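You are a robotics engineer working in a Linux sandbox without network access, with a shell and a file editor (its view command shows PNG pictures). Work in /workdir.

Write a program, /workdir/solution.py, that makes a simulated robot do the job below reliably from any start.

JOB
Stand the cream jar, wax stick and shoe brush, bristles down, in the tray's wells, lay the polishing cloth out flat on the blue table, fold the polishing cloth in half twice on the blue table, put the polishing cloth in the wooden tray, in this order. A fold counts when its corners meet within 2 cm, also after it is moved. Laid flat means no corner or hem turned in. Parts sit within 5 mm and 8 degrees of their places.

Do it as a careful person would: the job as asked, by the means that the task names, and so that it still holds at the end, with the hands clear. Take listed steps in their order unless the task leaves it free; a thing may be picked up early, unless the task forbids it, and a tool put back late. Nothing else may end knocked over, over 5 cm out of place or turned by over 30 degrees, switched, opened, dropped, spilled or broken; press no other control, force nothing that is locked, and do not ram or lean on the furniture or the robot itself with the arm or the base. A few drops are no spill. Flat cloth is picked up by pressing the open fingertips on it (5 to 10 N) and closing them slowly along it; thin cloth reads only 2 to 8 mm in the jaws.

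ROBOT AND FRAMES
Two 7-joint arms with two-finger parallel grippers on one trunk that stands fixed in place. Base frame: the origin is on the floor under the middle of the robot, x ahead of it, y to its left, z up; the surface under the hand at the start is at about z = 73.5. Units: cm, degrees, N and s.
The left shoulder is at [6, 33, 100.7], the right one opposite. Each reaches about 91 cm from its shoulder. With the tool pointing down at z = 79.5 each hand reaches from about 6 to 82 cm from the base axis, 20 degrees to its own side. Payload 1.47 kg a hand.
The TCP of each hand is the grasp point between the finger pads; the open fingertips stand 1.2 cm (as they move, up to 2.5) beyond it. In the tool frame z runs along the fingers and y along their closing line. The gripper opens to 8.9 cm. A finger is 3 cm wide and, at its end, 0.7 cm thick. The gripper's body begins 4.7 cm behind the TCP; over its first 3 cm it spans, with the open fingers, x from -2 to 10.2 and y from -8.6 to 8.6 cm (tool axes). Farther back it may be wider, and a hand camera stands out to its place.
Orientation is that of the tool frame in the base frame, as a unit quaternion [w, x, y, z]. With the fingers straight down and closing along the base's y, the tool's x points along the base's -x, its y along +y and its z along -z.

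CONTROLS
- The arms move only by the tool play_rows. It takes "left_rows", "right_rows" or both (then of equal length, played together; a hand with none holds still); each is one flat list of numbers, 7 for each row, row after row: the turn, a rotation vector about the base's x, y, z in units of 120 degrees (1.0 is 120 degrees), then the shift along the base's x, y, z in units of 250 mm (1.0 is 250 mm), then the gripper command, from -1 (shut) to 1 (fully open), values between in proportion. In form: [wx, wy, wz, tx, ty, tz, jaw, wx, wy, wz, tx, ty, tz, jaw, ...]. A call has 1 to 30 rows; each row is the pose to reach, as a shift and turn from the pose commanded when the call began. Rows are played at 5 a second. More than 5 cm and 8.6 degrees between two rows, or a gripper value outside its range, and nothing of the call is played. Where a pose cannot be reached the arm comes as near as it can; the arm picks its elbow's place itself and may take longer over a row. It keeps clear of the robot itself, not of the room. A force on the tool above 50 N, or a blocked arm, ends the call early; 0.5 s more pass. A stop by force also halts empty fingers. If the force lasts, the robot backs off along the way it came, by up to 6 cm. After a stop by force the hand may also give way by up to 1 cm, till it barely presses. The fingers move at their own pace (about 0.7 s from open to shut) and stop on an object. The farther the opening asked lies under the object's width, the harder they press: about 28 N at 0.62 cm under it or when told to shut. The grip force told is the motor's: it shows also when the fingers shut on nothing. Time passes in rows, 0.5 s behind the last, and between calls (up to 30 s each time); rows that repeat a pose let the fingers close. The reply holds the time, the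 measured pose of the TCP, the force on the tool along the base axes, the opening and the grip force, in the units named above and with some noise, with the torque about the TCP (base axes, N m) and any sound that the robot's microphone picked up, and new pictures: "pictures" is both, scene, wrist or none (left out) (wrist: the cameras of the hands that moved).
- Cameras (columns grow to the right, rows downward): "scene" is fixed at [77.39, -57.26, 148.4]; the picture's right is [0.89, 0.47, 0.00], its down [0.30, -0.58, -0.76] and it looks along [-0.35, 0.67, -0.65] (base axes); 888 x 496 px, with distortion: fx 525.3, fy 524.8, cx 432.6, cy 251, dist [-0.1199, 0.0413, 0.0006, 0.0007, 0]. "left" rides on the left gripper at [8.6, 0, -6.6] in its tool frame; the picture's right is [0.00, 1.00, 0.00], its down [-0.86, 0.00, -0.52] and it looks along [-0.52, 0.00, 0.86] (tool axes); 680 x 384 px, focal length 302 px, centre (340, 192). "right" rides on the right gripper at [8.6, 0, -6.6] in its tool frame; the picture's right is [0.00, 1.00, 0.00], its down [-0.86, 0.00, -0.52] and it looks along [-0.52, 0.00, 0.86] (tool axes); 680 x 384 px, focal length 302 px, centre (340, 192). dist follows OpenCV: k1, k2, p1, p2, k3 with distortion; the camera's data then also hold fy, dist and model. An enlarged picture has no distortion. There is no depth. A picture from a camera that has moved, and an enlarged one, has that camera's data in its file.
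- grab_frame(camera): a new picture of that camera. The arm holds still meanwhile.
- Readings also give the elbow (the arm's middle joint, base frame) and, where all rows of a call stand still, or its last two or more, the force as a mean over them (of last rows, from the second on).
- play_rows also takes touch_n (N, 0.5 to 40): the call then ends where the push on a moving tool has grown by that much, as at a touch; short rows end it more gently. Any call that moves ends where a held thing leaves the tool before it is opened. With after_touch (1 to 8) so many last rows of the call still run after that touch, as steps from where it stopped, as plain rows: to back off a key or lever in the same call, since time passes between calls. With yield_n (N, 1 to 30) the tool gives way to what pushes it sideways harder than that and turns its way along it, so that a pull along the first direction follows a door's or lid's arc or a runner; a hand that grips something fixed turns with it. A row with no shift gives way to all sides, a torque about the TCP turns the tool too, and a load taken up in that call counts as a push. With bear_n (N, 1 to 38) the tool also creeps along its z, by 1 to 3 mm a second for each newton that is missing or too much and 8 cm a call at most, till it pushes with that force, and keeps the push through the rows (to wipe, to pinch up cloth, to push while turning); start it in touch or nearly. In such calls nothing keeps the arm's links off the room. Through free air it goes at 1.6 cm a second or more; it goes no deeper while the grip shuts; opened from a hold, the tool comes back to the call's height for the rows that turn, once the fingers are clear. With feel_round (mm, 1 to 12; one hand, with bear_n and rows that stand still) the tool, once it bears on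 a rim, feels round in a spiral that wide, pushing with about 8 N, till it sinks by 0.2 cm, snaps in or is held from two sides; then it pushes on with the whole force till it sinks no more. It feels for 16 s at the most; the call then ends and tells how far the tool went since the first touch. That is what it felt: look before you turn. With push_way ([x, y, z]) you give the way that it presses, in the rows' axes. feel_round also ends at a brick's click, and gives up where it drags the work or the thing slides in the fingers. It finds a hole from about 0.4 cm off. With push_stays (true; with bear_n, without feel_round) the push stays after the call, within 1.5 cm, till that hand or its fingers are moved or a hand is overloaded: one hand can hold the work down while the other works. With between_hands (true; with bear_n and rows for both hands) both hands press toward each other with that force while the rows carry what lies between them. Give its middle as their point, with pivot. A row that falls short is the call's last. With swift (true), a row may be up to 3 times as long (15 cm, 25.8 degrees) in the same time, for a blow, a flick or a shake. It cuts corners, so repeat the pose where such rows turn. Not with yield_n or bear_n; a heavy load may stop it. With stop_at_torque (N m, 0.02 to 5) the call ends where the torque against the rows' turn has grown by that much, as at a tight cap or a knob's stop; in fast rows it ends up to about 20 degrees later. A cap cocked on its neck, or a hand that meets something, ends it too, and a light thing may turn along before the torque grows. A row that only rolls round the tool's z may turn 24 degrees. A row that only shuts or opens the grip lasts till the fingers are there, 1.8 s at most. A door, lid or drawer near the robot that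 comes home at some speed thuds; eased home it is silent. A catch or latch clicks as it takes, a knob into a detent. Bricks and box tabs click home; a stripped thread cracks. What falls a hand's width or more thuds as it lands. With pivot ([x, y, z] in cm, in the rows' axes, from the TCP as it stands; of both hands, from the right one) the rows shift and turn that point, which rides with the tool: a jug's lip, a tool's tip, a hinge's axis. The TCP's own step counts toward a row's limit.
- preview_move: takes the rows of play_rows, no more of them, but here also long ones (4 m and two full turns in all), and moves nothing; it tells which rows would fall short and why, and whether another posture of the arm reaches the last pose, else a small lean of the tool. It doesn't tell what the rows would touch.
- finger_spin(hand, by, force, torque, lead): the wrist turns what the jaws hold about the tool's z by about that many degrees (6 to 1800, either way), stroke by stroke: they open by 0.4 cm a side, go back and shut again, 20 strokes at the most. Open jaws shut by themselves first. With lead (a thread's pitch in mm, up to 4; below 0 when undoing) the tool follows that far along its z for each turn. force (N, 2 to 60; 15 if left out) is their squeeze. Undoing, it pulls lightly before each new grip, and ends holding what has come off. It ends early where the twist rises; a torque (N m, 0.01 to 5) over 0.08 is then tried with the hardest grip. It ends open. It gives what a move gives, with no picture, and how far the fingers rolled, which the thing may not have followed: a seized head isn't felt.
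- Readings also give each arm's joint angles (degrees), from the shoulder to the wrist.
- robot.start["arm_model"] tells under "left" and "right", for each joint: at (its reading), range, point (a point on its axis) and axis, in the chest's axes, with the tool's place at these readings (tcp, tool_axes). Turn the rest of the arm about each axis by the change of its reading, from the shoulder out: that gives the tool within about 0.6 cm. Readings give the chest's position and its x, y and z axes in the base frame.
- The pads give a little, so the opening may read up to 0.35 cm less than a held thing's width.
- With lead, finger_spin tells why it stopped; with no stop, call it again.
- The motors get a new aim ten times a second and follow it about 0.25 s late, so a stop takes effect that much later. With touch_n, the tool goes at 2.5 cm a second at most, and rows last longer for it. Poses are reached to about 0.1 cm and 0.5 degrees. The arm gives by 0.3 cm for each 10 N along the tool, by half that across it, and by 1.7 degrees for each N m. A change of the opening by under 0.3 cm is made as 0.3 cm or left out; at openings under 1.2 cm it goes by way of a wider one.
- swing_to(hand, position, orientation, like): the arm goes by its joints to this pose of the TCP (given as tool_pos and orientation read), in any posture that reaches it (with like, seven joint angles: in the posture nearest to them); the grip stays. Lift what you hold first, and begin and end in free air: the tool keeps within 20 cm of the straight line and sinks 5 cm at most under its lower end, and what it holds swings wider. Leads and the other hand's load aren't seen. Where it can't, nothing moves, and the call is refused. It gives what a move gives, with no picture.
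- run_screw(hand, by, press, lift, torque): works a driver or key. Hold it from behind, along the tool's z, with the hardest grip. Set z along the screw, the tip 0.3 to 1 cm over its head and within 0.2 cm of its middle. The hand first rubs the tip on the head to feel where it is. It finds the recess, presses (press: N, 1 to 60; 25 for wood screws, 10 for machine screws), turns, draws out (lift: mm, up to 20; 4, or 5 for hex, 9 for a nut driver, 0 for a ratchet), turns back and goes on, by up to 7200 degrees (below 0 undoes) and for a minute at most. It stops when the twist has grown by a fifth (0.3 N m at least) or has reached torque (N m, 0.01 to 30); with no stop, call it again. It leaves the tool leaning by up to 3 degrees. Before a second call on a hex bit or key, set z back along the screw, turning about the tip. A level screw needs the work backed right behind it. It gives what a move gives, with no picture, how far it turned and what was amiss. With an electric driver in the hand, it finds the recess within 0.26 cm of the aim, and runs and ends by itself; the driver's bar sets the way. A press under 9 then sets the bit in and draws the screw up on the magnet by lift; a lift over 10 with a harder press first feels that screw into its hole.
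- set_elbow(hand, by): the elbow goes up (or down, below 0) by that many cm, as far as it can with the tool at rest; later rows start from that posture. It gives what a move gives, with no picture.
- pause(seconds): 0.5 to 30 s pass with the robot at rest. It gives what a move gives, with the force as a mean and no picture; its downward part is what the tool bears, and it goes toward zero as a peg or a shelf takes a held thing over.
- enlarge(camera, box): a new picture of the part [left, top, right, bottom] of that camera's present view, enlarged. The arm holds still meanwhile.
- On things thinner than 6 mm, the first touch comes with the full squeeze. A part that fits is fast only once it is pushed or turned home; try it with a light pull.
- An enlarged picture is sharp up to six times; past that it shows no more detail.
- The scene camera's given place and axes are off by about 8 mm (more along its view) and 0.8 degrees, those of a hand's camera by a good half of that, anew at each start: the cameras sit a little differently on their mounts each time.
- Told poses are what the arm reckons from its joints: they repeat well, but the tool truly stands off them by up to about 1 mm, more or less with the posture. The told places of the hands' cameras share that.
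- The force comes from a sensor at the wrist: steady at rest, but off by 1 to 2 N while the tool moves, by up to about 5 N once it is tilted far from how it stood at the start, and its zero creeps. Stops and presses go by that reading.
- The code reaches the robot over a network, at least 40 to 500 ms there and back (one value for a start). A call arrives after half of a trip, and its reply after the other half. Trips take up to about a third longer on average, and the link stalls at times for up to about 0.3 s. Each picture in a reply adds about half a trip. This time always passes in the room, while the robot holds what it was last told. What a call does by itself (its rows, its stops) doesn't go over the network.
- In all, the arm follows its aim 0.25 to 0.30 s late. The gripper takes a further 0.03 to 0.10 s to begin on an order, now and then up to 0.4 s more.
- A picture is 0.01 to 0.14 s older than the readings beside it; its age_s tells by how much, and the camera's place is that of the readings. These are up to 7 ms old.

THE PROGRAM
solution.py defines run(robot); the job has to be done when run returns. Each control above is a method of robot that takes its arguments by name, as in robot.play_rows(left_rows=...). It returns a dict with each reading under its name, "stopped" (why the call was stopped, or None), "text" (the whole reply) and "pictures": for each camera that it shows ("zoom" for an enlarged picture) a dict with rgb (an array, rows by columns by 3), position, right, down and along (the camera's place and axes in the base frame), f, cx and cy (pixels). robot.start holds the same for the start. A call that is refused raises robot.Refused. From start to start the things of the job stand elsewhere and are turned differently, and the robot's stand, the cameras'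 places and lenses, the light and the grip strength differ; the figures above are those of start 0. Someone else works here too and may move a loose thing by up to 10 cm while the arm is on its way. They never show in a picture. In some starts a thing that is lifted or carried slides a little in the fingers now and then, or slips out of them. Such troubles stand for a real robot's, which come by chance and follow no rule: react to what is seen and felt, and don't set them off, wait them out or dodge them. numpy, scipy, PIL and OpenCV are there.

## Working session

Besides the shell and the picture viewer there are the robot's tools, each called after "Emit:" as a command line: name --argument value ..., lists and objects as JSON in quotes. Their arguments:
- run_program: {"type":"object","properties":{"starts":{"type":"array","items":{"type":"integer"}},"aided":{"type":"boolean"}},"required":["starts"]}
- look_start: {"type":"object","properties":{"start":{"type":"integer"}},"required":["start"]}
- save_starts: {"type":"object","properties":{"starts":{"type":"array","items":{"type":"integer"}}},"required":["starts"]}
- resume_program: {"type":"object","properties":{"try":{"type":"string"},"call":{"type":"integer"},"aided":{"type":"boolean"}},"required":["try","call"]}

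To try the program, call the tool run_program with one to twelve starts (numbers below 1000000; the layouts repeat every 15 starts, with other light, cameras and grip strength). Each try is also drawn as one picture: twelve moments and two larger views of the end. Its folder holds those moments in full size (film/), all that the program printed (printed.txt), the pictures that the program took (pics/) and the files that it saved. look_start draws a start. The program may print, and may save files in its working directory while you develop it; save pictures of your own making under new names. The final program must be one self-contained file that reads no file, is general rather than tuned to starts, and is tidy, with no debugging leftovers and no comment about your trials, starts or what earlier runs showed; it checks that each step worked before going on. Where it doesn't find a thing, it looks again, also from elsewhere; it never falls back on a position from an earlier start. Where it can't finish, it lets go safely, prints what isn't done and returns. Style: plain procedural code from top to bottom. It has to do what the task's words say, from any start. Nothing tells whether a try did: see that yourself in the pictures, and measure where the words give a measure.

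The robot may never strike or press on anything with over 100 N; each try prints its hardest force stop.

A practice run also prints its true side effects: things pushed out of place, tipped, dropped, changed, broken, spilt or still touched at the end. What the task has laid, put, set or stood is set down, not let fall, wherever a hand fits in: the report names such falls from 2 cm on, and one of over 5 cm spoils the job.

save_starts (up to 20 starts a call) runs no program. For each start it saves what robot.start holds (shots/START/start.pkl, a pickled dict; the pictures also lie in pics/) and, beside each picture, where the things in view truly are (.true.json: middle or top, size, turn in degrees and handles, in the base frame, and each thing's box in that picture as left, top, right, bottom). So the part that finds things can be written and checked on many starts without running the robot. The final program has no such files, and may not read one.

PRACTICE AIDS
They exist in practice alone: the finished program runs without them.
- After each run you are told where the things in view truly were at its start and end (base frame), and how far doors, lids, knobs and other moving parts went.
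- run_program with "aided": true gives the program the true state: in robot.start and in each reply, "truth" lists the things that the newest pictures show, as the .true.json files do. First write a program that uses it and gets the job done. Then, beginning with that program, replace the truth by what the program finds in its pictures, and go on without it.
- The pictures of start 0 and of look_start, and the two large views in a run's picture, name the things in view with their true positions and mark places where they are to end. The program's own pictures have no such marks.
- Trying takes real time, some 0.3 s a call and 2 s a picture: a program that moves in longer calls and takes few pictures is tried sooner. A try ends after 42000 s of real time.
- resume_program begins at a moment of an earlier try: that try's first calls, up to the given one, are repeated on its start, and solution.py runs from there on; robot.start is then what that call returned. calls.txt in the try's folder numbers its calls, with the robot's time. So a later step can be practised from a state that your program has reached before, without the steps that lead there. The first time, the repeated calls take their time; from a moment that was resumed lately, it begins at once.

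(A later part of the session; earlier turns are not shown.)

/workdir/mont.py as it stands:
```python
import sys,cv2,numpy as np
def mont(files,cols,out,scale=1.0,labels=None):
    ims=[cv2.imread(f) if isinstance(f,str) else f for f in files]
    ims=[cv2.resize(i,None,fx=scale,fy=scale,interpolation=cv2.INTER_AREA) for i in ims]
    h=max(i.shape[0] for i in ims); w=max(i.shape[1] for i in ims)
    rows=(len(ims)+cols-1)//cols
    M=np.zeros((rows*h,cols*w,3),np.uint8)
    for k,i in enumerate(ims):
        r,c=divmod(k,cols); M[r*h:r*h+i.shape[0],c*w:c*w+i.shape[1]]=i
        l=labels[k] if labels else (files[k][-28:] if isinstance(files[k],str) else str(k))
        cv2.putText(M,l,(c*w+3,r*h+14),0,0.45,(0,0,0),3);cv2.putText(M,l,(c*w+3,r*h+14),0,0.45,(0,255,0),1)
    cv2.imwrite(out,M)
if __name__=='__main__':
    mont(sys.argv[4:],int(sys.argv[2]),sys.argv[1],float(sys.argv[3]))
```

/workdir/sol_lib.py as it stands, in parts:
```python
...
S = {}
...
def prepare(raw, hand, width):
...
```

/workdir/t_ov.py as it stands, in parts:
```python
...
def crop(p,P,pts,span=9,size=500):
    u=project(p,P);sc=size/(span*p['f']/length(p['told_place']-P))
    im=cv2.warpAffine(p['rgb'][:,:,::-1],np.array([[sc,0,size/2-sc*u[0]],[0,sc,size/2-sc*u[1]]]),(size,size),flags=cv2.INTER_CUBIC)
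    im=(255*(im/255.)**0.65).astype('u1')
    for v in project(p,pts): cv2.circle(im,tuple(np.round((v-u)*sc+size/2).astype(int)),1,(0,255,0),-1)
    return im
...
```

Emit:
run_program --starts '[0,2,4,5,6,7,9,11]' --aided true

```text
start 0: the program ran to its end; ended at 191 s after 102 calls; force stops 0; side effects: none; picture: runs/069_start0/film.png
truly, at the start (base frame, cm): shoe brush middle [71.0, 24.0, 75.2], turned -90.0 degrees; cream jar middle [75.2, 15.1, 75.5], turned -47.0 degrees; wax stick middle [76.1, 22.1, 76.4], turned -179.0 degrees; polishing cloth middle [77.2, -7.7, 75.4], its own corners [[71.5, 2.2, 73.6], [76.1, -6.4, 73.6], [88.1, -13.0, 70.6], [70.2, -8.4, 73.8]], 25% lying open; blue table top [59.0, 0.5, 73.5], turned 0.0 degrees; wooden tray top [48.5, 20.0, 74.1], turned -90.0 degrees; guide plate middle [29.0, 59.5, 75.3], turned -90.0 degrees; top plate middle [37.2, 59.5, 75.8], turned -90.0 degrees; rib rest middle [29.0, 59.5, 74.1], turned -90.0 degrees; die base middle [46.5, 59.5, 78.6], turned -90.0 degrees; medium punch middle [33.2, 44.0, 76.5], turned -90.0 degrees; medium punch middle [37.6, 44.0, 76.5], turned -90.0 degrees; large punch middle [42.0, 44.0, 76.5], turned -90.0 degrees; small punch middle [35.4, 40.0, 76.5], turned -90.0 degrees; medium punch middle [46.4, 44.0, 76.5], turned -90.0 degrees; small punch middle [39.8, 40.0, 76.5], turned -90.0 degrees
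truly, at the end (base frame, cm): shoe brush middle [73.6, 24.4, 75.2], turned -124.0 degrees; cream jar middle [71.5, 10.0, 75.7], turned -90.0 degrees; wax stick middle [61.8, 12.3, 77.0], turned 91.0 degrees; polishing cloth middle [77.2, -7.7, 75.4], its own corners [[71.5, 2.2, 73.6], [76.1, -6.4, 73.6], [88.1, -13.0, 70.6], [70.2, -8.4, 73.8]], 25% lying open; blue table top [59.0, 0.5, 73.5], turned 0.0 degrees; wooden tray top [48.5, 20.0, 74.1], turned -90.0 degrees; ninth strap end middle [58.6, -38.8, 82.3], turned to 125.0 degrees (shut 0.0, open 125.0); first strap end middle [62.2, -38.3, 82.2], turned to 125.0 degrees (shut 0.0, open 125.0); second strap end middle [64.5, -38.3, 82.2], turned to 125.0 degrees (shut 0.0, open 125.0); wooden tray middle [52.0, 20.0, 74.8], turned -90.0 degrees; third strap end middle [67.0, -38.7, 82.2], turned to 125.0 degrees (shut 0.0, open 125.0); fourth strap end middle [68.9, -41.2, 82.2], turned to 125.0 degrees (shut 0.0, open 125.0); eighth strap end middle [58.6, -45.2, 82.3], turned to 125.0 degrees (shut 0.0, open 125.0); fifth strap end middle [67.5, -43.8, 82.2], turned to 125.0 degrees (shut 0.0, open 125.0); seventh strap end middle [62.9, -45.6, 82.2], turned to 125.0 degrees (shut 0.0, open 125.0); sixth strap end middle [65.4, -45.2, 82.2], turned to 125.0 degrees (shut 0.0, open 125.0)
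truly, parts that move: eighth strap end turns from 0 (shut) to 125 (open) degrees: 125 at the start, 125 to 125 on the way, 125 at the end; seventh strap end turns from 0 (shut) to 125 (open) degrees: 125 at the start, 125 to 125 on the way, 125 at the end; sixth strap end turns from 0 (shut) to 125 (open) degrees: 125 at the start, 125 to 125 on the way, 125 at the end; ninth strap end turns from 0 (shut) to 125 (open) degrees: 125 at the start, 125 to 125 on the way, 125 at the end; first strap end turns from 0 (shut) to 125 (open) degrees: 125 at the start, 125 to 125 on the way, 125 at the end; second strap end turns from 0 (shut) to 125 (open) degrees: 125 at the start, 125 to 125 on the way, 125 at the end; third strap end turns from 0 (shut) to 125 (open) degrees: 125 at the start, 125 to 125 on the way, 125 at the end; fourth strap end turns from 0 (shut) to 125 (open) degrees: 125 at the start, 125 to 125 on the way, 125 at the end
crea 0.48 [65.4, 12.1, 78.1] 0
shoe 0.64 [73.6, 24.4, 75.2] 90

start 2: the program ran to its end; ended at 134 s after 82 calls; force stops 0; side effects: none; picture: runs/069_start2/film.png
truly, at the start (base frame, cm): shoe brush middle [65.9, 1.7, 75.2], turned 147.0 degrees; cream jar middle [70.6, 29.3, 75.5], turned 35.0 degrees; wax stick middle [69.6, 22.3, 76.4], turned -26.0 degrees; polishing cloth middle [81.1, -12.8, 75.2], its own corners [[78.6, -1.9, 73.6], [81.9, -11.7, 73.6], [87.3, -21.4, 68.1], [73.6, -14.4, 73.6]], 19% lying open; blue table top [59.0, 0.5, 73.5], turned 0.0 degrees; wooden tray top [48.5, 20.0, 74.1], turned -90.0 degrees; top plate middle [37.2, 59.5, 75.8], turned -90.0 degrees; guide plate middle [29.0, 59.5, 75.3], turned -90.0 degrees; rib rest middle [29.0, 59.5, 74.1], turned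 -90.0 degrees; medium punch middle [33.2, 44.0, 76.5], turned -90.0 degrees; die base middle [46.5, 59.5, 78.6], turned -90.0 degrees; medium punch middle [37.6, 44.0, 76.5], turned -90.0 degrees; large punch middle [42.0, 44.0, 76.5], turned -90.0 degrees; small punch middle [35.4, 40.0, 76.5], turned -90.0 degrees; medium punch middle [46.4, 44.0, 76.5], turned -90.0 degrees; small punch middle [39.8, 40.0, 76.5], turned -90.0 degrees
truly, at the end (base frame, cm): shoe brush middle [67.4, 22.7, 77.0], turned 156.0 degrees; cream jar middle [61.4, 16.7, 77.0], turned -49.0 degrees; wax stick middle [61.6, 12.4, 77.0], turned -105.0 degrees; polishing cloth middle [81.1, -12.8, 75.2], its own corners [[78.6, -1.9, 73.6], [81.9, -11.7, 73.6], [87.3, -21.4, 68.1], [73.6, -14.4, 73.6]], 19% lying open; blue table top [59.0, 0.5, 73.5], turned 0.0 degrees; wooden tray top [48.5, 20.0, 74.1], turned -90.0 degrees; ninth strap end middle [58.6, -38.8, 82.3], turned to 125.0 degrees (shut 0.0, open 125.0); first strap end middle [62.2, -38.3, 82.2], turned to 125.0 degrees (shut 0.0, open 125.0); second strap end middle [64.5, -38.3, 82.2], turned to 125.0 degrees (shut 0.0, open 125.0); third strap end middle [67.0, -38.7, 82.2], turned to 125.0 degrees (shut 0.0, open 125.0); wooden tray middle [52.0, 20.0, 74.8], turned -90.0 degrees; fourth strap end middle [68.9, -41.2, 82.2], turned to 125.0 degrees (shut 0.0, open 125.0); eighth strap end middle [58.6, -45.2, 82.3], turned to 125.0 degrees (shut 0.0, open 125.0); fifth strap end middle [67.5, -43.8, 82.2], turned to 125.0 degrees (shut 0.0, open 125.0); seventh strap end middle [62.9, -45.6, 82.2], turned to 125.0 degrees (shut 0.0, open 125.0); sixth strap end middle [65.4, -45.2, 82.2], turned to 125.0 degrees (shut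 0.0, open 125.0)
truly, parts that move: ninth strap end turns from 0 (shut) to 125 (open) degrees: 125 at the start, 125 to 125 on the way, 125 at the end; first strap end turns from 0 (shut) to 125 (open) degrees: 125 at the start, 125 to 125 on the way, 125 at the end; eighth strap end turns from 0 (shut) to 125 (open) degrees: 125 at the start, 125 to 125 on the way, 125 at the end; fifth strap end turns from 0 (shut) to 125 (open) degrees: 125 at the start, 125 to 125 on the way, 125 at the end; seventh strap end turns from 0 (shut) to 125 (open) degrees: 125 at the start, 125 to 125 on the way, 125 at the end; sixth strap end turns from 0 (shut) to 125 (open) degrees: 125 at the start, 125 to 125 on the way, 125 at the end; second strap end turns from 0 (shut) to 125 (open) degrees: 125 at the start, 125 to 125 on the way, 125 at the end; third strap end turns from 0 (shut) to 125 (open) degrees: 125 at the start, 125 to 125 on the way, 125 at the end
crea 0.98 [61.5, 17.0, 76.9] 34
wax  0.99 [61.6, 12.4, 77.0] 0
shoe 0.68 [67.4, 22.7, 77.0] 94

start 4: the program ran to its end; ended at 139 s after 79 calls; force stops 0; side effects: none; picture: runs/069_start4/film.png
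truly, at the start (base frame, cm): shoe brush middle [74.9, 19.0, 75.2], turned 50.0 degrees; cream jar middle [66.7, 6.1, 75.5], turned 164.0 degrees; wax stick middle [69.4, 30.2, 76.4], turned -64.0 degrees; polishing cloth middle [76.6, -6.1, 75.2], its own corners [[73.5, 3.8, 73.6], [76.9, -4.7, 73.6], [86.9, -15.0, 73.4], [70.6, -2.5, 73.8]], 20% lying open; blue table top [59.0, 5.5, 73.5], turned 0.0 degrees; wooden tray top [48.5, 25.0, 74.1], turned -90.0 degrees; small punch middle [44.2, 45.0, 76.5], turned -90.0 degrees; medium punch middle [48.6, 45.0, 76.5], turned -90.0 degrees; small punch middle [39.8, 45.0, 76.5], turned -90.0 degrees; medium punch middle [46.4, 49.0, 76.5], turned -90.0 degrees; small punch middle [50.8, 49.0, 76.5], turned -90.0 degrees; ninth strap end middle [58.6, -33.8, 82.3], turned to 125.0 degrees (shut 0.0, open 125.0); large punch middle [42.0, 49.0, 76.5], turned -90.0 degrees; wooden tray middle [52.0, 25.0, 74.8], turned -90.0 degrees; medium punch middle [37.6, 49.0, 76.5], turned -90.0 degrees; punch rack middle [42.0, 47.0, 74.6], turned -90.0 degrees
truly, at the end (base frame, cm): shoe brush middle [72.3, 32.8, 75.2], turned -71.0 degrees; cream jar middle [60.6, 16.4, 78.1], turned 96.0 degrees; wax stick middle [62.9, 18.8, 79.0], turned -142.0 degrees; polishing cloth middle [76.6, -6.1, 75.2], its own corners [[73.5, 3.8, 73.6], [76.9, -4.7, 73.6], [86.9, -15.0, 73.4], [70.6, -2.5, 73.8]], 20% lying open; blue table top [59.0, 5.5, 73.5], turned 0.0 degrees; wooden tray top [48.5, 25.0, 74.1], turned -90.0 degrees; ninth strap end middle [58.6, -33.8, 82.3], turned to 125.0 degrees (shut 0.0, open 125.0); first strap end middle [62.2, -33.3, 82.2], turned to 125.0 degrees (shut 0.0, open 125.0); second strap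 end middle [64.5, -33.3, 82.2], turned to 125.0 degrees (shut 0.0, open 125.0); third strap end middle [67.0, -33.7, 82.2], turned to 125.0 degrees (shut 0.0, open 125.0); fourth strap end middle [68.9, -36.2, 82.2], turned to 125.0 degrees (shut 0.0, open 125.0); eighth strap end middle [58.6, -40.2, 82.3], turned to 125.0 degrees (shut 0.0, open 125.0); fifth strap end middle [67.5, -38.8, 82.2], turned to 125.0 degrees (shut 0.0, open 125.0); seventh strap end middle [62.9, -40.6, 82.2], turned to 125.0 degrees (shut 0.0, open 125.0); wooden tray middle [52.0, 25.0, 74.8], turned -90.0 degrees; sixth strap end middle [65.4, -40.2, 82.2], turned to 125.0 degrees (shut 0.0, open 125.0)
truly, parts that move: ninth strap end turns from 0 (shut) to 125 (open) degrees: 125 at the start, 125 to 125 on the way, 125 at the end; first strap end turns from 0 (shut) to 125 (open) degrees: 125 at the start, 125 to 125 on the way, 125 at the end; eighth strap end turns from 0 (shut) to 125 (open) degrees: 125 at the start, 125 to 125 on the way, 125 at the end; second strap end turns from 0 (shut) to 125 (open) degrees: 125 at the start, 125 to 125 on the way, 125 at the end; third strap end turns from 0 (shut) to 125 (open) degrees: 125 at the start, 125 to 125 on the way, 125 at the end; seventh strap end turns from 0 (shut) to 125 (open) degrees: 125 at the start, 125 to 125 on the way, 125 at the end; sixth strap end turns from 0 (shut) to 125 (open) degrees: 125 at the start, 125 to 125 on the way, 125 at the end; fourth strap end turns from 0 (shut) to 125 (open) degrees: 125 at the start, 125 to 125 on the way, 125 at the end
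crea 0.82 [62.7, 19.0, 78.1] 0
wax  0.86 [62.9, 18.8, 79.0] 0
shoe 0.63 [72.3, 32.8, 75.2] 84

start 5: the program ran to its end; ended at 139 s after 79 calls; force stops 0; side effects: care wax on the floor; picture: runs/069_start5/film.png
truly, at the start (base frame, cm): shoe brush middle [73.2, 22.4, 75.2], turned 158.0 degrees; cream jar middle [67.4, 2.7, 75.5], turned -8.0 degrees; wax stick middle [73.4, 12.5, 76.4], turned -149.0 degrees; polishing cloth middle [78.1, -8.3, 75.5], its own corners [[72.6, 1.1, 73.6], [76.4, -8.7, 73.6], [87.0, -17.2, 69.8], [72.0, -7.4, 73.6]], 24% lying open; blue table top [59.0, 0.5, 73.5], turned 0.0 degrees; wooden tray top [48.5, 20.0, 74.1], turned -90.0 degrees; ninth strap end middle [58.6, -38.8, 82.3], turned to 125.0 degrees (shut 0.0, open 125.0); small punch middle [39.8, 40.0, 76.5], turned -90.0 degrees; small punch middle [44.2, 40.0, 76.5], turned -90.0 degrees; small punch middle [35.4, 40.0, 76.5], turned -90.0 degrees; first strap end middle [62.2, -38.3, 82.2], turned to 125.0 degrees (shut 0.0, open 125.0); medium punch middle [48.6, 40.0, 76.5], turned -90.0 degrees; wooden tray middle [52.0, 20.0, 74.8], turned -90.0 degrees; medium punch middle [37.6, 44.0, 76.5], turned -90.0 degrees; large punch middle [42.0, 44.0, 76.5], turned -90.0 degrees; medium punch middle [46.4, 44.0, 76.5], turned -90.0 degrees
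truly, at the end (base frame, cm): shoe brush middle [69.3, 23.6, 75.2], turned 94.0 degrees; cream jar middle [63.5, 12.4, 78.1], turned -72.0 degrees; polishing cloth middle [78.1, -8.3, 75.5], its own corners [[72.6, 1.1, 73.6], [76.4, -8.7, 73.6], [87.0, -17.2, 69.8], [72.0, -7.4, 73.6]], 24% lying open; blue table top [59.0, 0.5, 73.5], turned 0.0 degrees; wooden tray top [48.5, 20.0, 74.1], turned -90.0 degrees; ninth strap end middle [58.6, -38.8, 82.3], turned to 125.0 degrees (shut 0.0, open 125.0); first strap end middle [62.2, -38.3, 82.2], turned to 125.0 degrees (shut 0.0, open 125.0); second strap end middle [64.5, -38.3, 82.2], turned to 125.0 degrees (shut 0.0, open 125.0); third strap end middle [67.0, -38.7, 82.2], turned to 125.0 degrees (shut 0.0, open 125.0); wooden tray middle [52.0, 20.0, 74.8], turned -90.0 degrees; fourth strap end middle [68.9, -41.2, 82.2], turned to 125.0 degrees (shut 0.0, open 125.0); eighth strap end middle [58.6, -45.2, 82.3], turned to 125.0 degrees (shut 0.0, open 125.0); fifth strap end middle [67.5, -43.8, 82.2], turned to 125.0 degrees (shut 0.0, open 125.0); seventh strap end middle [62.9, -45.6, 82.2], turned to 125.0 degrees (shut 0.0, open 125.0); sixth strap end middle [65.4, -45.2, 82.2], turned to 125.0 degrees (shut 0.0, open 125.0); moulded upper middle [61.2, -42.1, 78.1], turned 0.0 degrees
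truly, parts that move: ninth strap end turns from 0 (shut) to 125 (open) degrees: 125 at the start, 125 to 125 on the way, 125 at the end; first strap end turns from 0 (shut) to 125 (open) degrees: 125 at the start, 125 to 125 on the way, 125 at the end; eighth strap end turns from 0 (shut) to 125 (open) degrees: 125 at the start, 125 to 125 on the way, 125 at the end; third strap end turns from 0 (shut) to 125 (open) degrees: 125 at the start, 125 to 125 on the way, 125 at the end; fourth strap end turns from 0 (shut) to 125 (open) degrees: 125 at the start, 125 to 125 on the way, 125 at the end; fifth strap end turns from 0 (shut) to 125 (open) degrees: 125 at the start, 125 to 125 on the way, 125 at the end; seventh strap end turns from 0 (shut) to 125 (open) degrees: 125 at the start, 125 to 125 on the way, 125 at the end; sixth strap end turns from 0 (shut) to 125 (open) degrees: 125 at the start, 125 to 125 on the way, 125 at the end
crea 0.68 [63.6, 12.4, 78.1] 0
wax  0.55 [70.5, 18.9, 74.6] 90
shoe 0.64 [69.3, 23.6, 75.2] 90

start 6: the program ran to its end; ended at 327 s after 231 calls; force stops 0; side effects: none; picture: runs/069_start6/film.png
truly, at the start (base frame, cm): shoe brush middle [70.6, 18.2, 75.2], turned 96.0 degrees; cream jar middle [77.8, 26.6, 75.5], turned 10.0 degrees; wax stick middle [66.6, -8.1, 76.5], turned -152.0 degrees; polishing cloth middle [70.0, -10.6, 75.5], its own corners [[71.4, 2.1, 73.6], [71.2, -10.1, 73.6], [77.7, -22.3, 73.6], [61.8, -7.9, 73.6]], 32% lying open; blue table top [59.0, 0.5, 73.5], turned 0.0 degrees; wooden tray top [48.5, 20.0, 74.1], turned -90.0 degrees; top plate middle [37.2, 59.5, 75.8], turned -90.0 degrees; guide plate middle [29.0, 59.5, 75.3], turned -90.0 degrees; medium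 punch middle [33.2, 44.0, 76.5], turned -90.0 degrees; medium punch middle [37.6, 44.0, 76.5], turned -90.0 degrees; die base middle [46.5, 59.5, 78.6], turned -90.0 degrees; large punch middle [42.0, 44.0, 76.5], turned -90.0 degrees; small punch middle [35.4, 40.0, 76.5], turned -90.0 degrees; medium punch middle [46.4, 44.0, 76.5], turned -90.0 degrees; small punch middle [39.8, 40.0, 76.5], turned -90.0 degrees; small punch middle [44.2, 40.0, 76.5], turned -90.0 degrees
truly, at the end (base frame, cm): shoe brush middle [74.4, 18.4, 75.2], turned 94.0 degrees; cream jar middle [63.8, 18.3, 78.1], turned -11.0 degrees; wax stick middle [61.4, 10.8, 77.3], turned -119.0 degrees; polishing cloth middle [66.1, 3.2, 75.2], its own corners [[66.5, 6.5, 73.6], [70.5, -2.0, 73.6], [58.7, -12.3, 73.6], [58.4, 9.3, 78.5]], 38% lying open; blue table top [59.0, 0.5, 73.5], turned 0.0 degrees; wooden tray top [48.3, 20.1, 74.1], turned -91.0 degrees; ninth strap end middle [58.6, -38.8, 82.3], turned to 125.0 degrees (shut 0.0, open 125.0); first strap end middle [62.2, -38.3, 82.2], turned to 125.0 degrees (shut 0.0, open 125.0); second strap end middle [64.5, -38.3, 82.2], turned to 125.0 degrees (shut 0.0, open 125.0); third strap end middle [67.0, -38.7, 82.2], turned to 125.0 degrees (shut 0.0, open 125.0); wooden tray middle [51.8, 20.0, 74.8], turned -91.0 degrees; fourth strap end middle [68.9, -41.2, 82.2], turned to 125.0 degrees (shut 0.0, open 125.0); eighth strap end middle [58.6, -45.2, 82.3], turned to 125.0 degrees (shut 0.0, open 125.0); fifth strap end middle [67.5, -43.8, 82.2], turned to 125.0 degrees (shut 0.0, open 125.0); seventh strap end middle [62.9, -45.6, 82.2], turned to 125.0 degrees (shut 0.0, open 125.0); sixth strap end middle [65.4, -45.2,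 82.2], turned to 125.0 degrees (shut 0.0, open 125.0)
truly, parts that move: eighth strap end turns from 0 (shut) to 125 (open) degrees: 125 at the start, 125 to 125 on the way, 125 at the end; fifth strap end turns from 0 (shut) to 125 (open) degrees: 125 at the start, 125 to 125 on the way, 125 at the end; seventh strap end turns from 0 (shut) to 125 (open) degrees: 125 at the start, 125 to 125 on the way, 125 at the end; sixth strap end turns from 0 (shut) to 125 (open) degrees: 125 at the start, 125 to 125 on the way, 125 at the end; ninth strap end turns from 0 (shut) to 125 (open) degrees: 125 at the start, 125 to 125 on the way, 125 at the end; second strap end turns from 0 (shut) to 125 (open) degrees: 125 at the start, 125 to 125 on the way, 125 at the end; third strap end turns from 0 (shut) to 125 (open) degrees: 125 at the start, 125 to 125 on the way, 125 at the end; fourth strap end turns from 0 (shut) to 125 (open) degrees: 125 at the start, 125 to 125 on the way, 125 at the end
crea 0.85 [64.5, 18.8, 78.1] 0
shoe 0.56 [74.4, 18.4, 75.2] 180

start 7: the program ran to its end; ended at 132 s after 79 calls; force stops 0; side effects: none; picture: runs/069_start7/film.png
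truly, at the start (base frame, cm): shoe brush middle [73.6, 15.7, 75.2], turned 111.0 degrees; cream jar middle [70.8, 6.2, 75.5], turned 71.0 degrees; wax stick middle [68.9, 25.0, 76.4], turned 7.0 degrees; polishing cloth middle [68.4, -8.8, 75.2], its own corners [[69.4, 3.1, 74.0], [70.0, -6.5, 73.6], [77.3, -18.2, 74.8], [60.7, -5.8, 73.6]], 27% lying open; blue table top [59.0, 0.5, 73.5], turned 0.0 degrees; wooden tray top [48.5, 20.0, 74.1], turned -90.0 degrees; ninth strap end middle [58.6, -38.8, 82.3], turned to 125.0 degrees (shut 0.0, open 125.0); first strap end middle [62.2, -38.3, 82.2], turned to 125.0 degrees (shut 0.0, open 125.0); eighth strap end middle [58.6, -45.2, 82.3], turned to 125.0 degrees (shut 0.0, open 125.0); small punch middle [39.8, 40.0, 76.5], turned -90.0 degrees; small punch middle [44.2, 40.0, 76.5], turned -90.0 degrees; small punch middle [35.4, 40.0, 76.5], turned -90.0 degrees; medium punch middle [48.6, 40.0, 76.5], turned -90.0 degrees; moulded upper middle [61.2, -42.1, 78.1], turned 0.0 degrees; wooden tray middle [52.0, 20.0, 74.8], turned -90.0 degrees; seventh strap end middle [62.9, -45.6, 82.2], turned to 125.0 degrees (shut 0.0, open 125.0)
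truly, at the end (base frame, cm): shoe brush middle [72.3, 28.8, 75.2], turned 80.0 degrees; cream jar middle [61.3, 17.4, 77.1], turned 14.0 degrees; wax stick middle [65.1, 14.7, 79.0], turned -42.0 degrees; polishing cloth middle [68.4, -8.8, 75.2], its own corners [[69.4, 3.1, 74.0], [70.0, -6.5, 73.6], [77.3, -18.2, 74.8], [60.7, -5.8, 73.6]], 27% lying open; blue table top [59.0, 0.5, 73.5], turned 0.0 degrees; wooden tray top [48.5, 20.0, 74.1], turned -90.0 degrees; ninth strap end middle [58.6, -38.8, 82.3], turned to 125.0 degrees (shut 0.0, open 125.0); first strap end middle [62.2, -38.3, 82.2], turned to 125.0 degrees (shut 0.0, open 125.0); second strap end middle [64.5, -38.3, 82.2], turned to 125.0 degrees (shut 0.0, open 125.0); third strap end middle [67.0, -38.7, 82.2], turned to 125.0 degrees (shut 0.0, open 125.0); wooden tray middle [52.0, 20.0, 74.8], turned -90.0 degrees; fourth strap end middle [68.9, -41.2, 82.2], turned to 125.0 degrees (shut 0.0, open 125.0); eighth strap end middle [58.6, -45.2, 82.3], turned to 125.0 degrees (shut 0.0, open 125.0); fifth strap end middle [67.5, -43.8, 82.2], turned to 125.0 degrees (shut 0.0, open 125.0); seventh strap end middle [62.9, -45.6, 82.2], turned to 125.0 degrees (shut 0.0, open 125.0); sixth strap end middle [65.4, -45.2, 82.2], turned to 125.0 degrees (shut 0.0, open 125.0)
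truly, parts that move: ninth strap end turns from 0 (shut) to 125 (open) degrees: 125 at the start, 125 to 125 on the way, 125 at the end; first strap end turns from 0 (shut) to 125 (open) degrees: 125 at the start, 125 to 125 on the way, 125 at the end; eighth strap end turns from 0 (shut) to 125 (open) degrees: 125 at the start, 125 to 125 on the way, 125 at the end; seventh strap end turns from 0 (shut) to 125 (open) degrees: 125 at the start, 125 to 125 on the way, 125 at the end; fifth strap end turns from 0 (shut) to 125 (open) degrees: 125 at the start, 125 to 125 on the way, 125 at the end; sixth strap end turns from 0 (shut) to 125 (open) degrees: 125 at the start, 125 to 125 on the way, 125 at the end; second strap end turns from 0 (shut) to 125 (open) degrees: 125 at the start, 125 to 125 on the way, 125 at the end; third strap end turns from 0 (shut) to 125 (open) degrees: 125 at the start, 125 to 125 on the way, 125 at the end
crea 0.93 [61.4, 17.4, 77.1] 50
wax  0.72 [65.1, 14.7, 79.0] 0
shoe 0.83 [72.3, 28.8, 75.2] 180

start 9: the program ran to its end; ended at 167 s after 79 calls; force stops 0; side effects: care wax on the floor; picture: runs/069_start9/film.png
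truly, at the start (base frame, cm): shoe brush middle [78.4, 19.6, 75.2], turned 92.0 degrees; cream jar middle [70.7, 5.9, 75.5], turned 95.0 degrees; wax stick middle [68.9, -0.1, 76.4], turned 51.0 degrees; polishing cloth middle [68.3, -14.4, 75.5], its own corners [[66.0, -3.7, 73.6], [67.8, -12.7, 73.6], [77.4, -23.2, 73.6], [61.4, -13.5, 73.6]], 25% lying open; blue table top [59.0, 0.5, 73.5], turned 0.0 degrees; wooden tray top [48.5, 20.0, 74.1], turned -90.0 degrees; small punch middle [44.2, 40.0, 76.5], turned -90.0 degrees; medium punch middle [48.6, 40.0, 76.5], turned -90.0 degrees; wooden tray middle [52.0, 20.0, 74.8], turned -90.0 degrees; small punch middle [39.8, 40.0, 76.5], turned -90.0 degrees; small punch middle [35.4, 40.0, 76.5], turned -90.0 degrees; small punch middle [50.8, 44.0, 76.5], turned -90.0 degrees; medium punch middle [46.4, 44.0, 76.5], turned -90.0 degrees; large punch middle [42.0, 44.0, 76.5], turned -90.0 degrees; medium punch middle [37.6, 44.0, 76.5], turned -90.0 degrees; punch rack middle [42.0, 42.0, 74.6], turned -90.0 degrees
truly, at the end (base frame, cm): shoe brush middle [74.5, 22.7, 75.2], turned 84.0 degrees; cream jar middle [64.4, 14.4, 78.1], turned 8.0 degrees; polishing cloth middle [68.3, -14.4, 75.5], its own corners [[66.0, -3.7, 73.6], [67.8, -12.7, 73.6], [77.4, -23.2, 73.6], [61.4, -13.5, 73.6]], 25% lying open; blue table top [59.0, 0.5, 73.5], turned 0.0 degrees; wooden tray top [48.5, 20.0, 74.1], turned -90.0 degrees; ninth strap end middle [58.6, -38.8, 82.3], turned to 125.0 degrees (shut 0.0, open 125.0); second strap end middle [64.5, -38.3, 82.2], turned to 125.0 degrees (shut 0.0, open 125.0); third strap end middle [67.0, -38.7, 82.2], turned to 125.0 degrees (shut 0.0, open 125.0); wooden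 tray middle [52.0, 20.0, 74.8], turned -90.0 degrees; fourth strap end middle [68.9, -41.2, 82.2], turned to 125.0 degrees (shut 0.0, open 125.0); eighth strap end middle [58.6, -45.2, 82.3], turned to 125.0 degrees (shut 0.0, open 125.0); fifth strap end middle [67.5, -43.8, 82.2], turned to 125.0 degrees (shut 0.0, open 125.0); seventh strap end middle [62.9, -45.6, 82.2], turned to 125.0 degrees (shut 0.0, open 125.0); sixth strap end middle [65.4, -45.2, 82.2], turned to 125.0 degrees (shut 0.0, open 125.0); moulded upper middle [61.2, -42.1, 78.1], turned 0.0 degrees; medium punch middle [48.6, 40.0, 76.5], turned -90.0 degrees
truly, parts that move: ninth strap end turns from 0 (shut) to 125 (open) degrees: 125 at the start, 125 to 125 on the way, 125 at the end; first strap end turns from 0 (shut) to 125 (open) degrees: 125 at the start, 125 to 125 on the way, 125 at the end; eighth strap end turns from 0 (shut) to 125 (open) degrees: 125 at the start, 125 to 125 on the way, 125 at the end; third strap end turns from 0 (shut) to 125 (open) degrees: 125 at the start, 125 to 125 on the way, 125 at the end; fourth strap end turns from 0 (shut) to 125 (open) degrees: 125 at the start, 125 to 125 on the way, 125 at the end; fifth strap end turns from 0 (shut) to 125 (open) degrees: 125 at the start, 125 to 125 on the way, 125 at the end; seventh strap end turns from 0 (shut) to 125 (open) degrees: 125 at the start, 125 to 125 on the way, 125 at the end; sixth strap end turns from 0 (shut) to 125 (open) degrees: 125 at the start, 125 to 125 on the way, 125 at the end
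crea 0.72 [64.4, 14.4, 78.1] 0
wax  0.72 [16.0, -34.0, 1.1] 90
shoe 0.68 [74.5, 22.7, 75.2] 84

start 11: the program ran to its end; ended at 150 s after 78 calls; force stops 0; side effects: none; picture: runs/069_start11/film.png
truly, at the start (base frame, cm): shoe brush middle [69.7, 4.5, 75.2], turned 22.0 degrees; cream jar middle [57.3, 3.3, 75.5], turned -127.0 degrees; wax stick middle [68.9, 26.7, 76.4], turned -94.0 degrees; polishing cloth middle [71.6, -14.1, 75.2], its own corners [[70.9, -4.1, 73.6], [72.5, -13.3, 73.6], [79.3, -21.3, 73.7], [63.4, -12.8, 73.9]], 20% lying open; blue table top [59.0, 0.5, 73.5], turned 0.0 degrees; wooden tray top [48.5, 20.0, 74.1], turned -90.0 degrees; top plate middle [37.2, 59.5, 75.8], turned -90.0 degrees; guide plate middle [29.0, 59.5, 75.3], turned -90.0 degrees; ninth strap end middle [58.6, -38.8, 82.3], turned to 125.0 degrees (shut 0.0, open 125.0); medium punch middle [33.2, 44.0, 76.5], turned -90.0 degrees; medium punch middle [37.6, 44.0, 76.5], turned -90.0 degrees; die base middle [46.5, 59.5, 78.6], turned -90.0 degrees; first strap end middle [62.2, -38.3, 82.2], turned to 125.0 degrees (shut 0.0, open 125.0); large punch middle [42.0, 44.0, 76.5], turned -90.0 degrees; small punch middle [35.4, 40.0, 76.5], turned -90.0 degrees; medium punch middle [46.4, 44.0, 76.5], turned -90.0 degrees
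truly, at the end (base frame, cm): shoe brush middle [70.4, 14.8, 75.2], turned 77.0 degrees; cream jar middle [61.6, 17.0, 76.9], turned 150.0 degrees; wax stick middle [53.0, -1.3, 74.6], turned -136.0 degrees; polishing cloth middle [71.6, -14.1, 75.2], its own corners [[70.9, -4.1, 73.6], [72.5, -13.3, 73.6], [79.3, -21.3, 73.7], [63.4, -12.8, 73.9]], 20% lying open; blue table top [59.0, 0.5, 73.5], turned 0.0 degrees; wooden tray top [48.5, 20.0, 74.1], turned -90.0 degrees; ninth strap end middle [58.6, -38.8, 82.3], turned to 125.0 degrees (shut 0.0, open 125.0); first strap end middle [62.2, -38.3, 82.2], turned to 125.0 degrees (shut 0.0, open 125.0); second strap end middle [64.5, -38.3, 82.2], turned to 125.0 degrees (shut 0.0, open 125.0); third strap end middle [67.0, -38.7, 82.2], turned to 125.0 degrees (shut 0.0, open 125.0); wooden tray middle [52.0, 20.0, 74.8], turned -90.0 degrees; fourth strap end middle [68.9, -41.2, 82.2], turned to 125.0 degrees (shut 0.0, open 125.0); eighth strap end middle [58.6, -45.2, 82.3], turned to 125.0 degrees (shut 0.0, open 125.0); fifth strap end middle [67.5, -43.8, 82.2], turned to 125.0 degrees (shut 0.0, open 125.0); seventh strap end middle [62.9, -45.6, 82.2], turned to 125.0 degrees (shut 0.0, open 125.0); sixth strap end middle [65.4, -45.2, 82.2], turned to 125.0 degrees (shut 0.0, open 125.0)
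truly, parts that move: ninth strap end turns from 0 (shut) to 125 (open) degrees: 125 at the start, 125 to 125 on the way, 125 at the end; first strap end turns from 0 (shut) to 125 (open) degrees: 125 at the start, 125 to 125 on the way, 125 at the end; second strap end turns from 0 (shut) to 125 (open) degrees: 125 at the start, 125 to 125 on the way, 125 at the end; eighth strap end turns from 0 (shut) to 125 (open) degrees: 125 at the start, 125 to 125 on the way, 125 at the end; third strap end turns from 0 (shut) to 125 (open) degrees: 125 at the start, 125 to 125 on the way, 125 at the end; fourth strap end turns from 0 (shut) to 125 (open) degrees: 125 at the start, 125 to 125 on the way, 125 at the end; fifth strap end turns from 0 (shut) to 125 (open) degrees: 125 at the start, 125 to 125 on the way, 125 at the end; seventh strap end turns from 0 (shut) to 125 (open) degrees: 125 at the start, 125 to 125 on the way, 125 at the end
crea 0.98 [61.6, 16.9, 76.9] 51
wax  0.87 [53.0, -1.3, 74.6] 90
shoe 0.7 [70.4, 14.8, 75.2] 84
```

```bash
cd /workdir && cat > t_k.py <<'E'
from t_ov import *
import glob
def load(f):
    d=pickle.load(open(f,'rb')); S.update(d['S'])
    d['pictures']=[prepare(dict(rgb=p['rgb'],f=p['f'],cx=p['centre'][0]+.5,cy=p['centre'][1]+.5,position=p['told_place'],right=p['told_axes'][0],down=p['told_axes'][1],along=p['told_axes'][2]),p['hand'],p['width']) for p in d['pictures']]
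    return d
if __name__=='__main__':
  ims=[];labs=[]
  for n in ('shoe brush','cream jar','wax stick'):
    for f in sorted(glob.glob('runs/069_*/d*_fall.pkl')):
        d=load(f)
        if d['name']!=n or 'centre' not in d['truth'] or d['truth']['centre'][2]<70: continue
        c=np.array(d['truth']['centre'])
        ims.append(crop(d['pictures'][0],c,c[None],span=13,size=170)); labs.append(f[9:16]+' %d'%d['truth']['tilt'])
  mont(ims,8,'tmp/a.png',1,labs)
  print(d['truth'])
E
python3 t_k.py
```

```text
{'name': 'shoe brush', 'centre': [74.5, 22.7, 75.2], 'size': [8.5, 3.4, 3.5], 'yaw': 84.0, 'tilt': 84, 'foot_top_z': [73.3, 77.1]}
```

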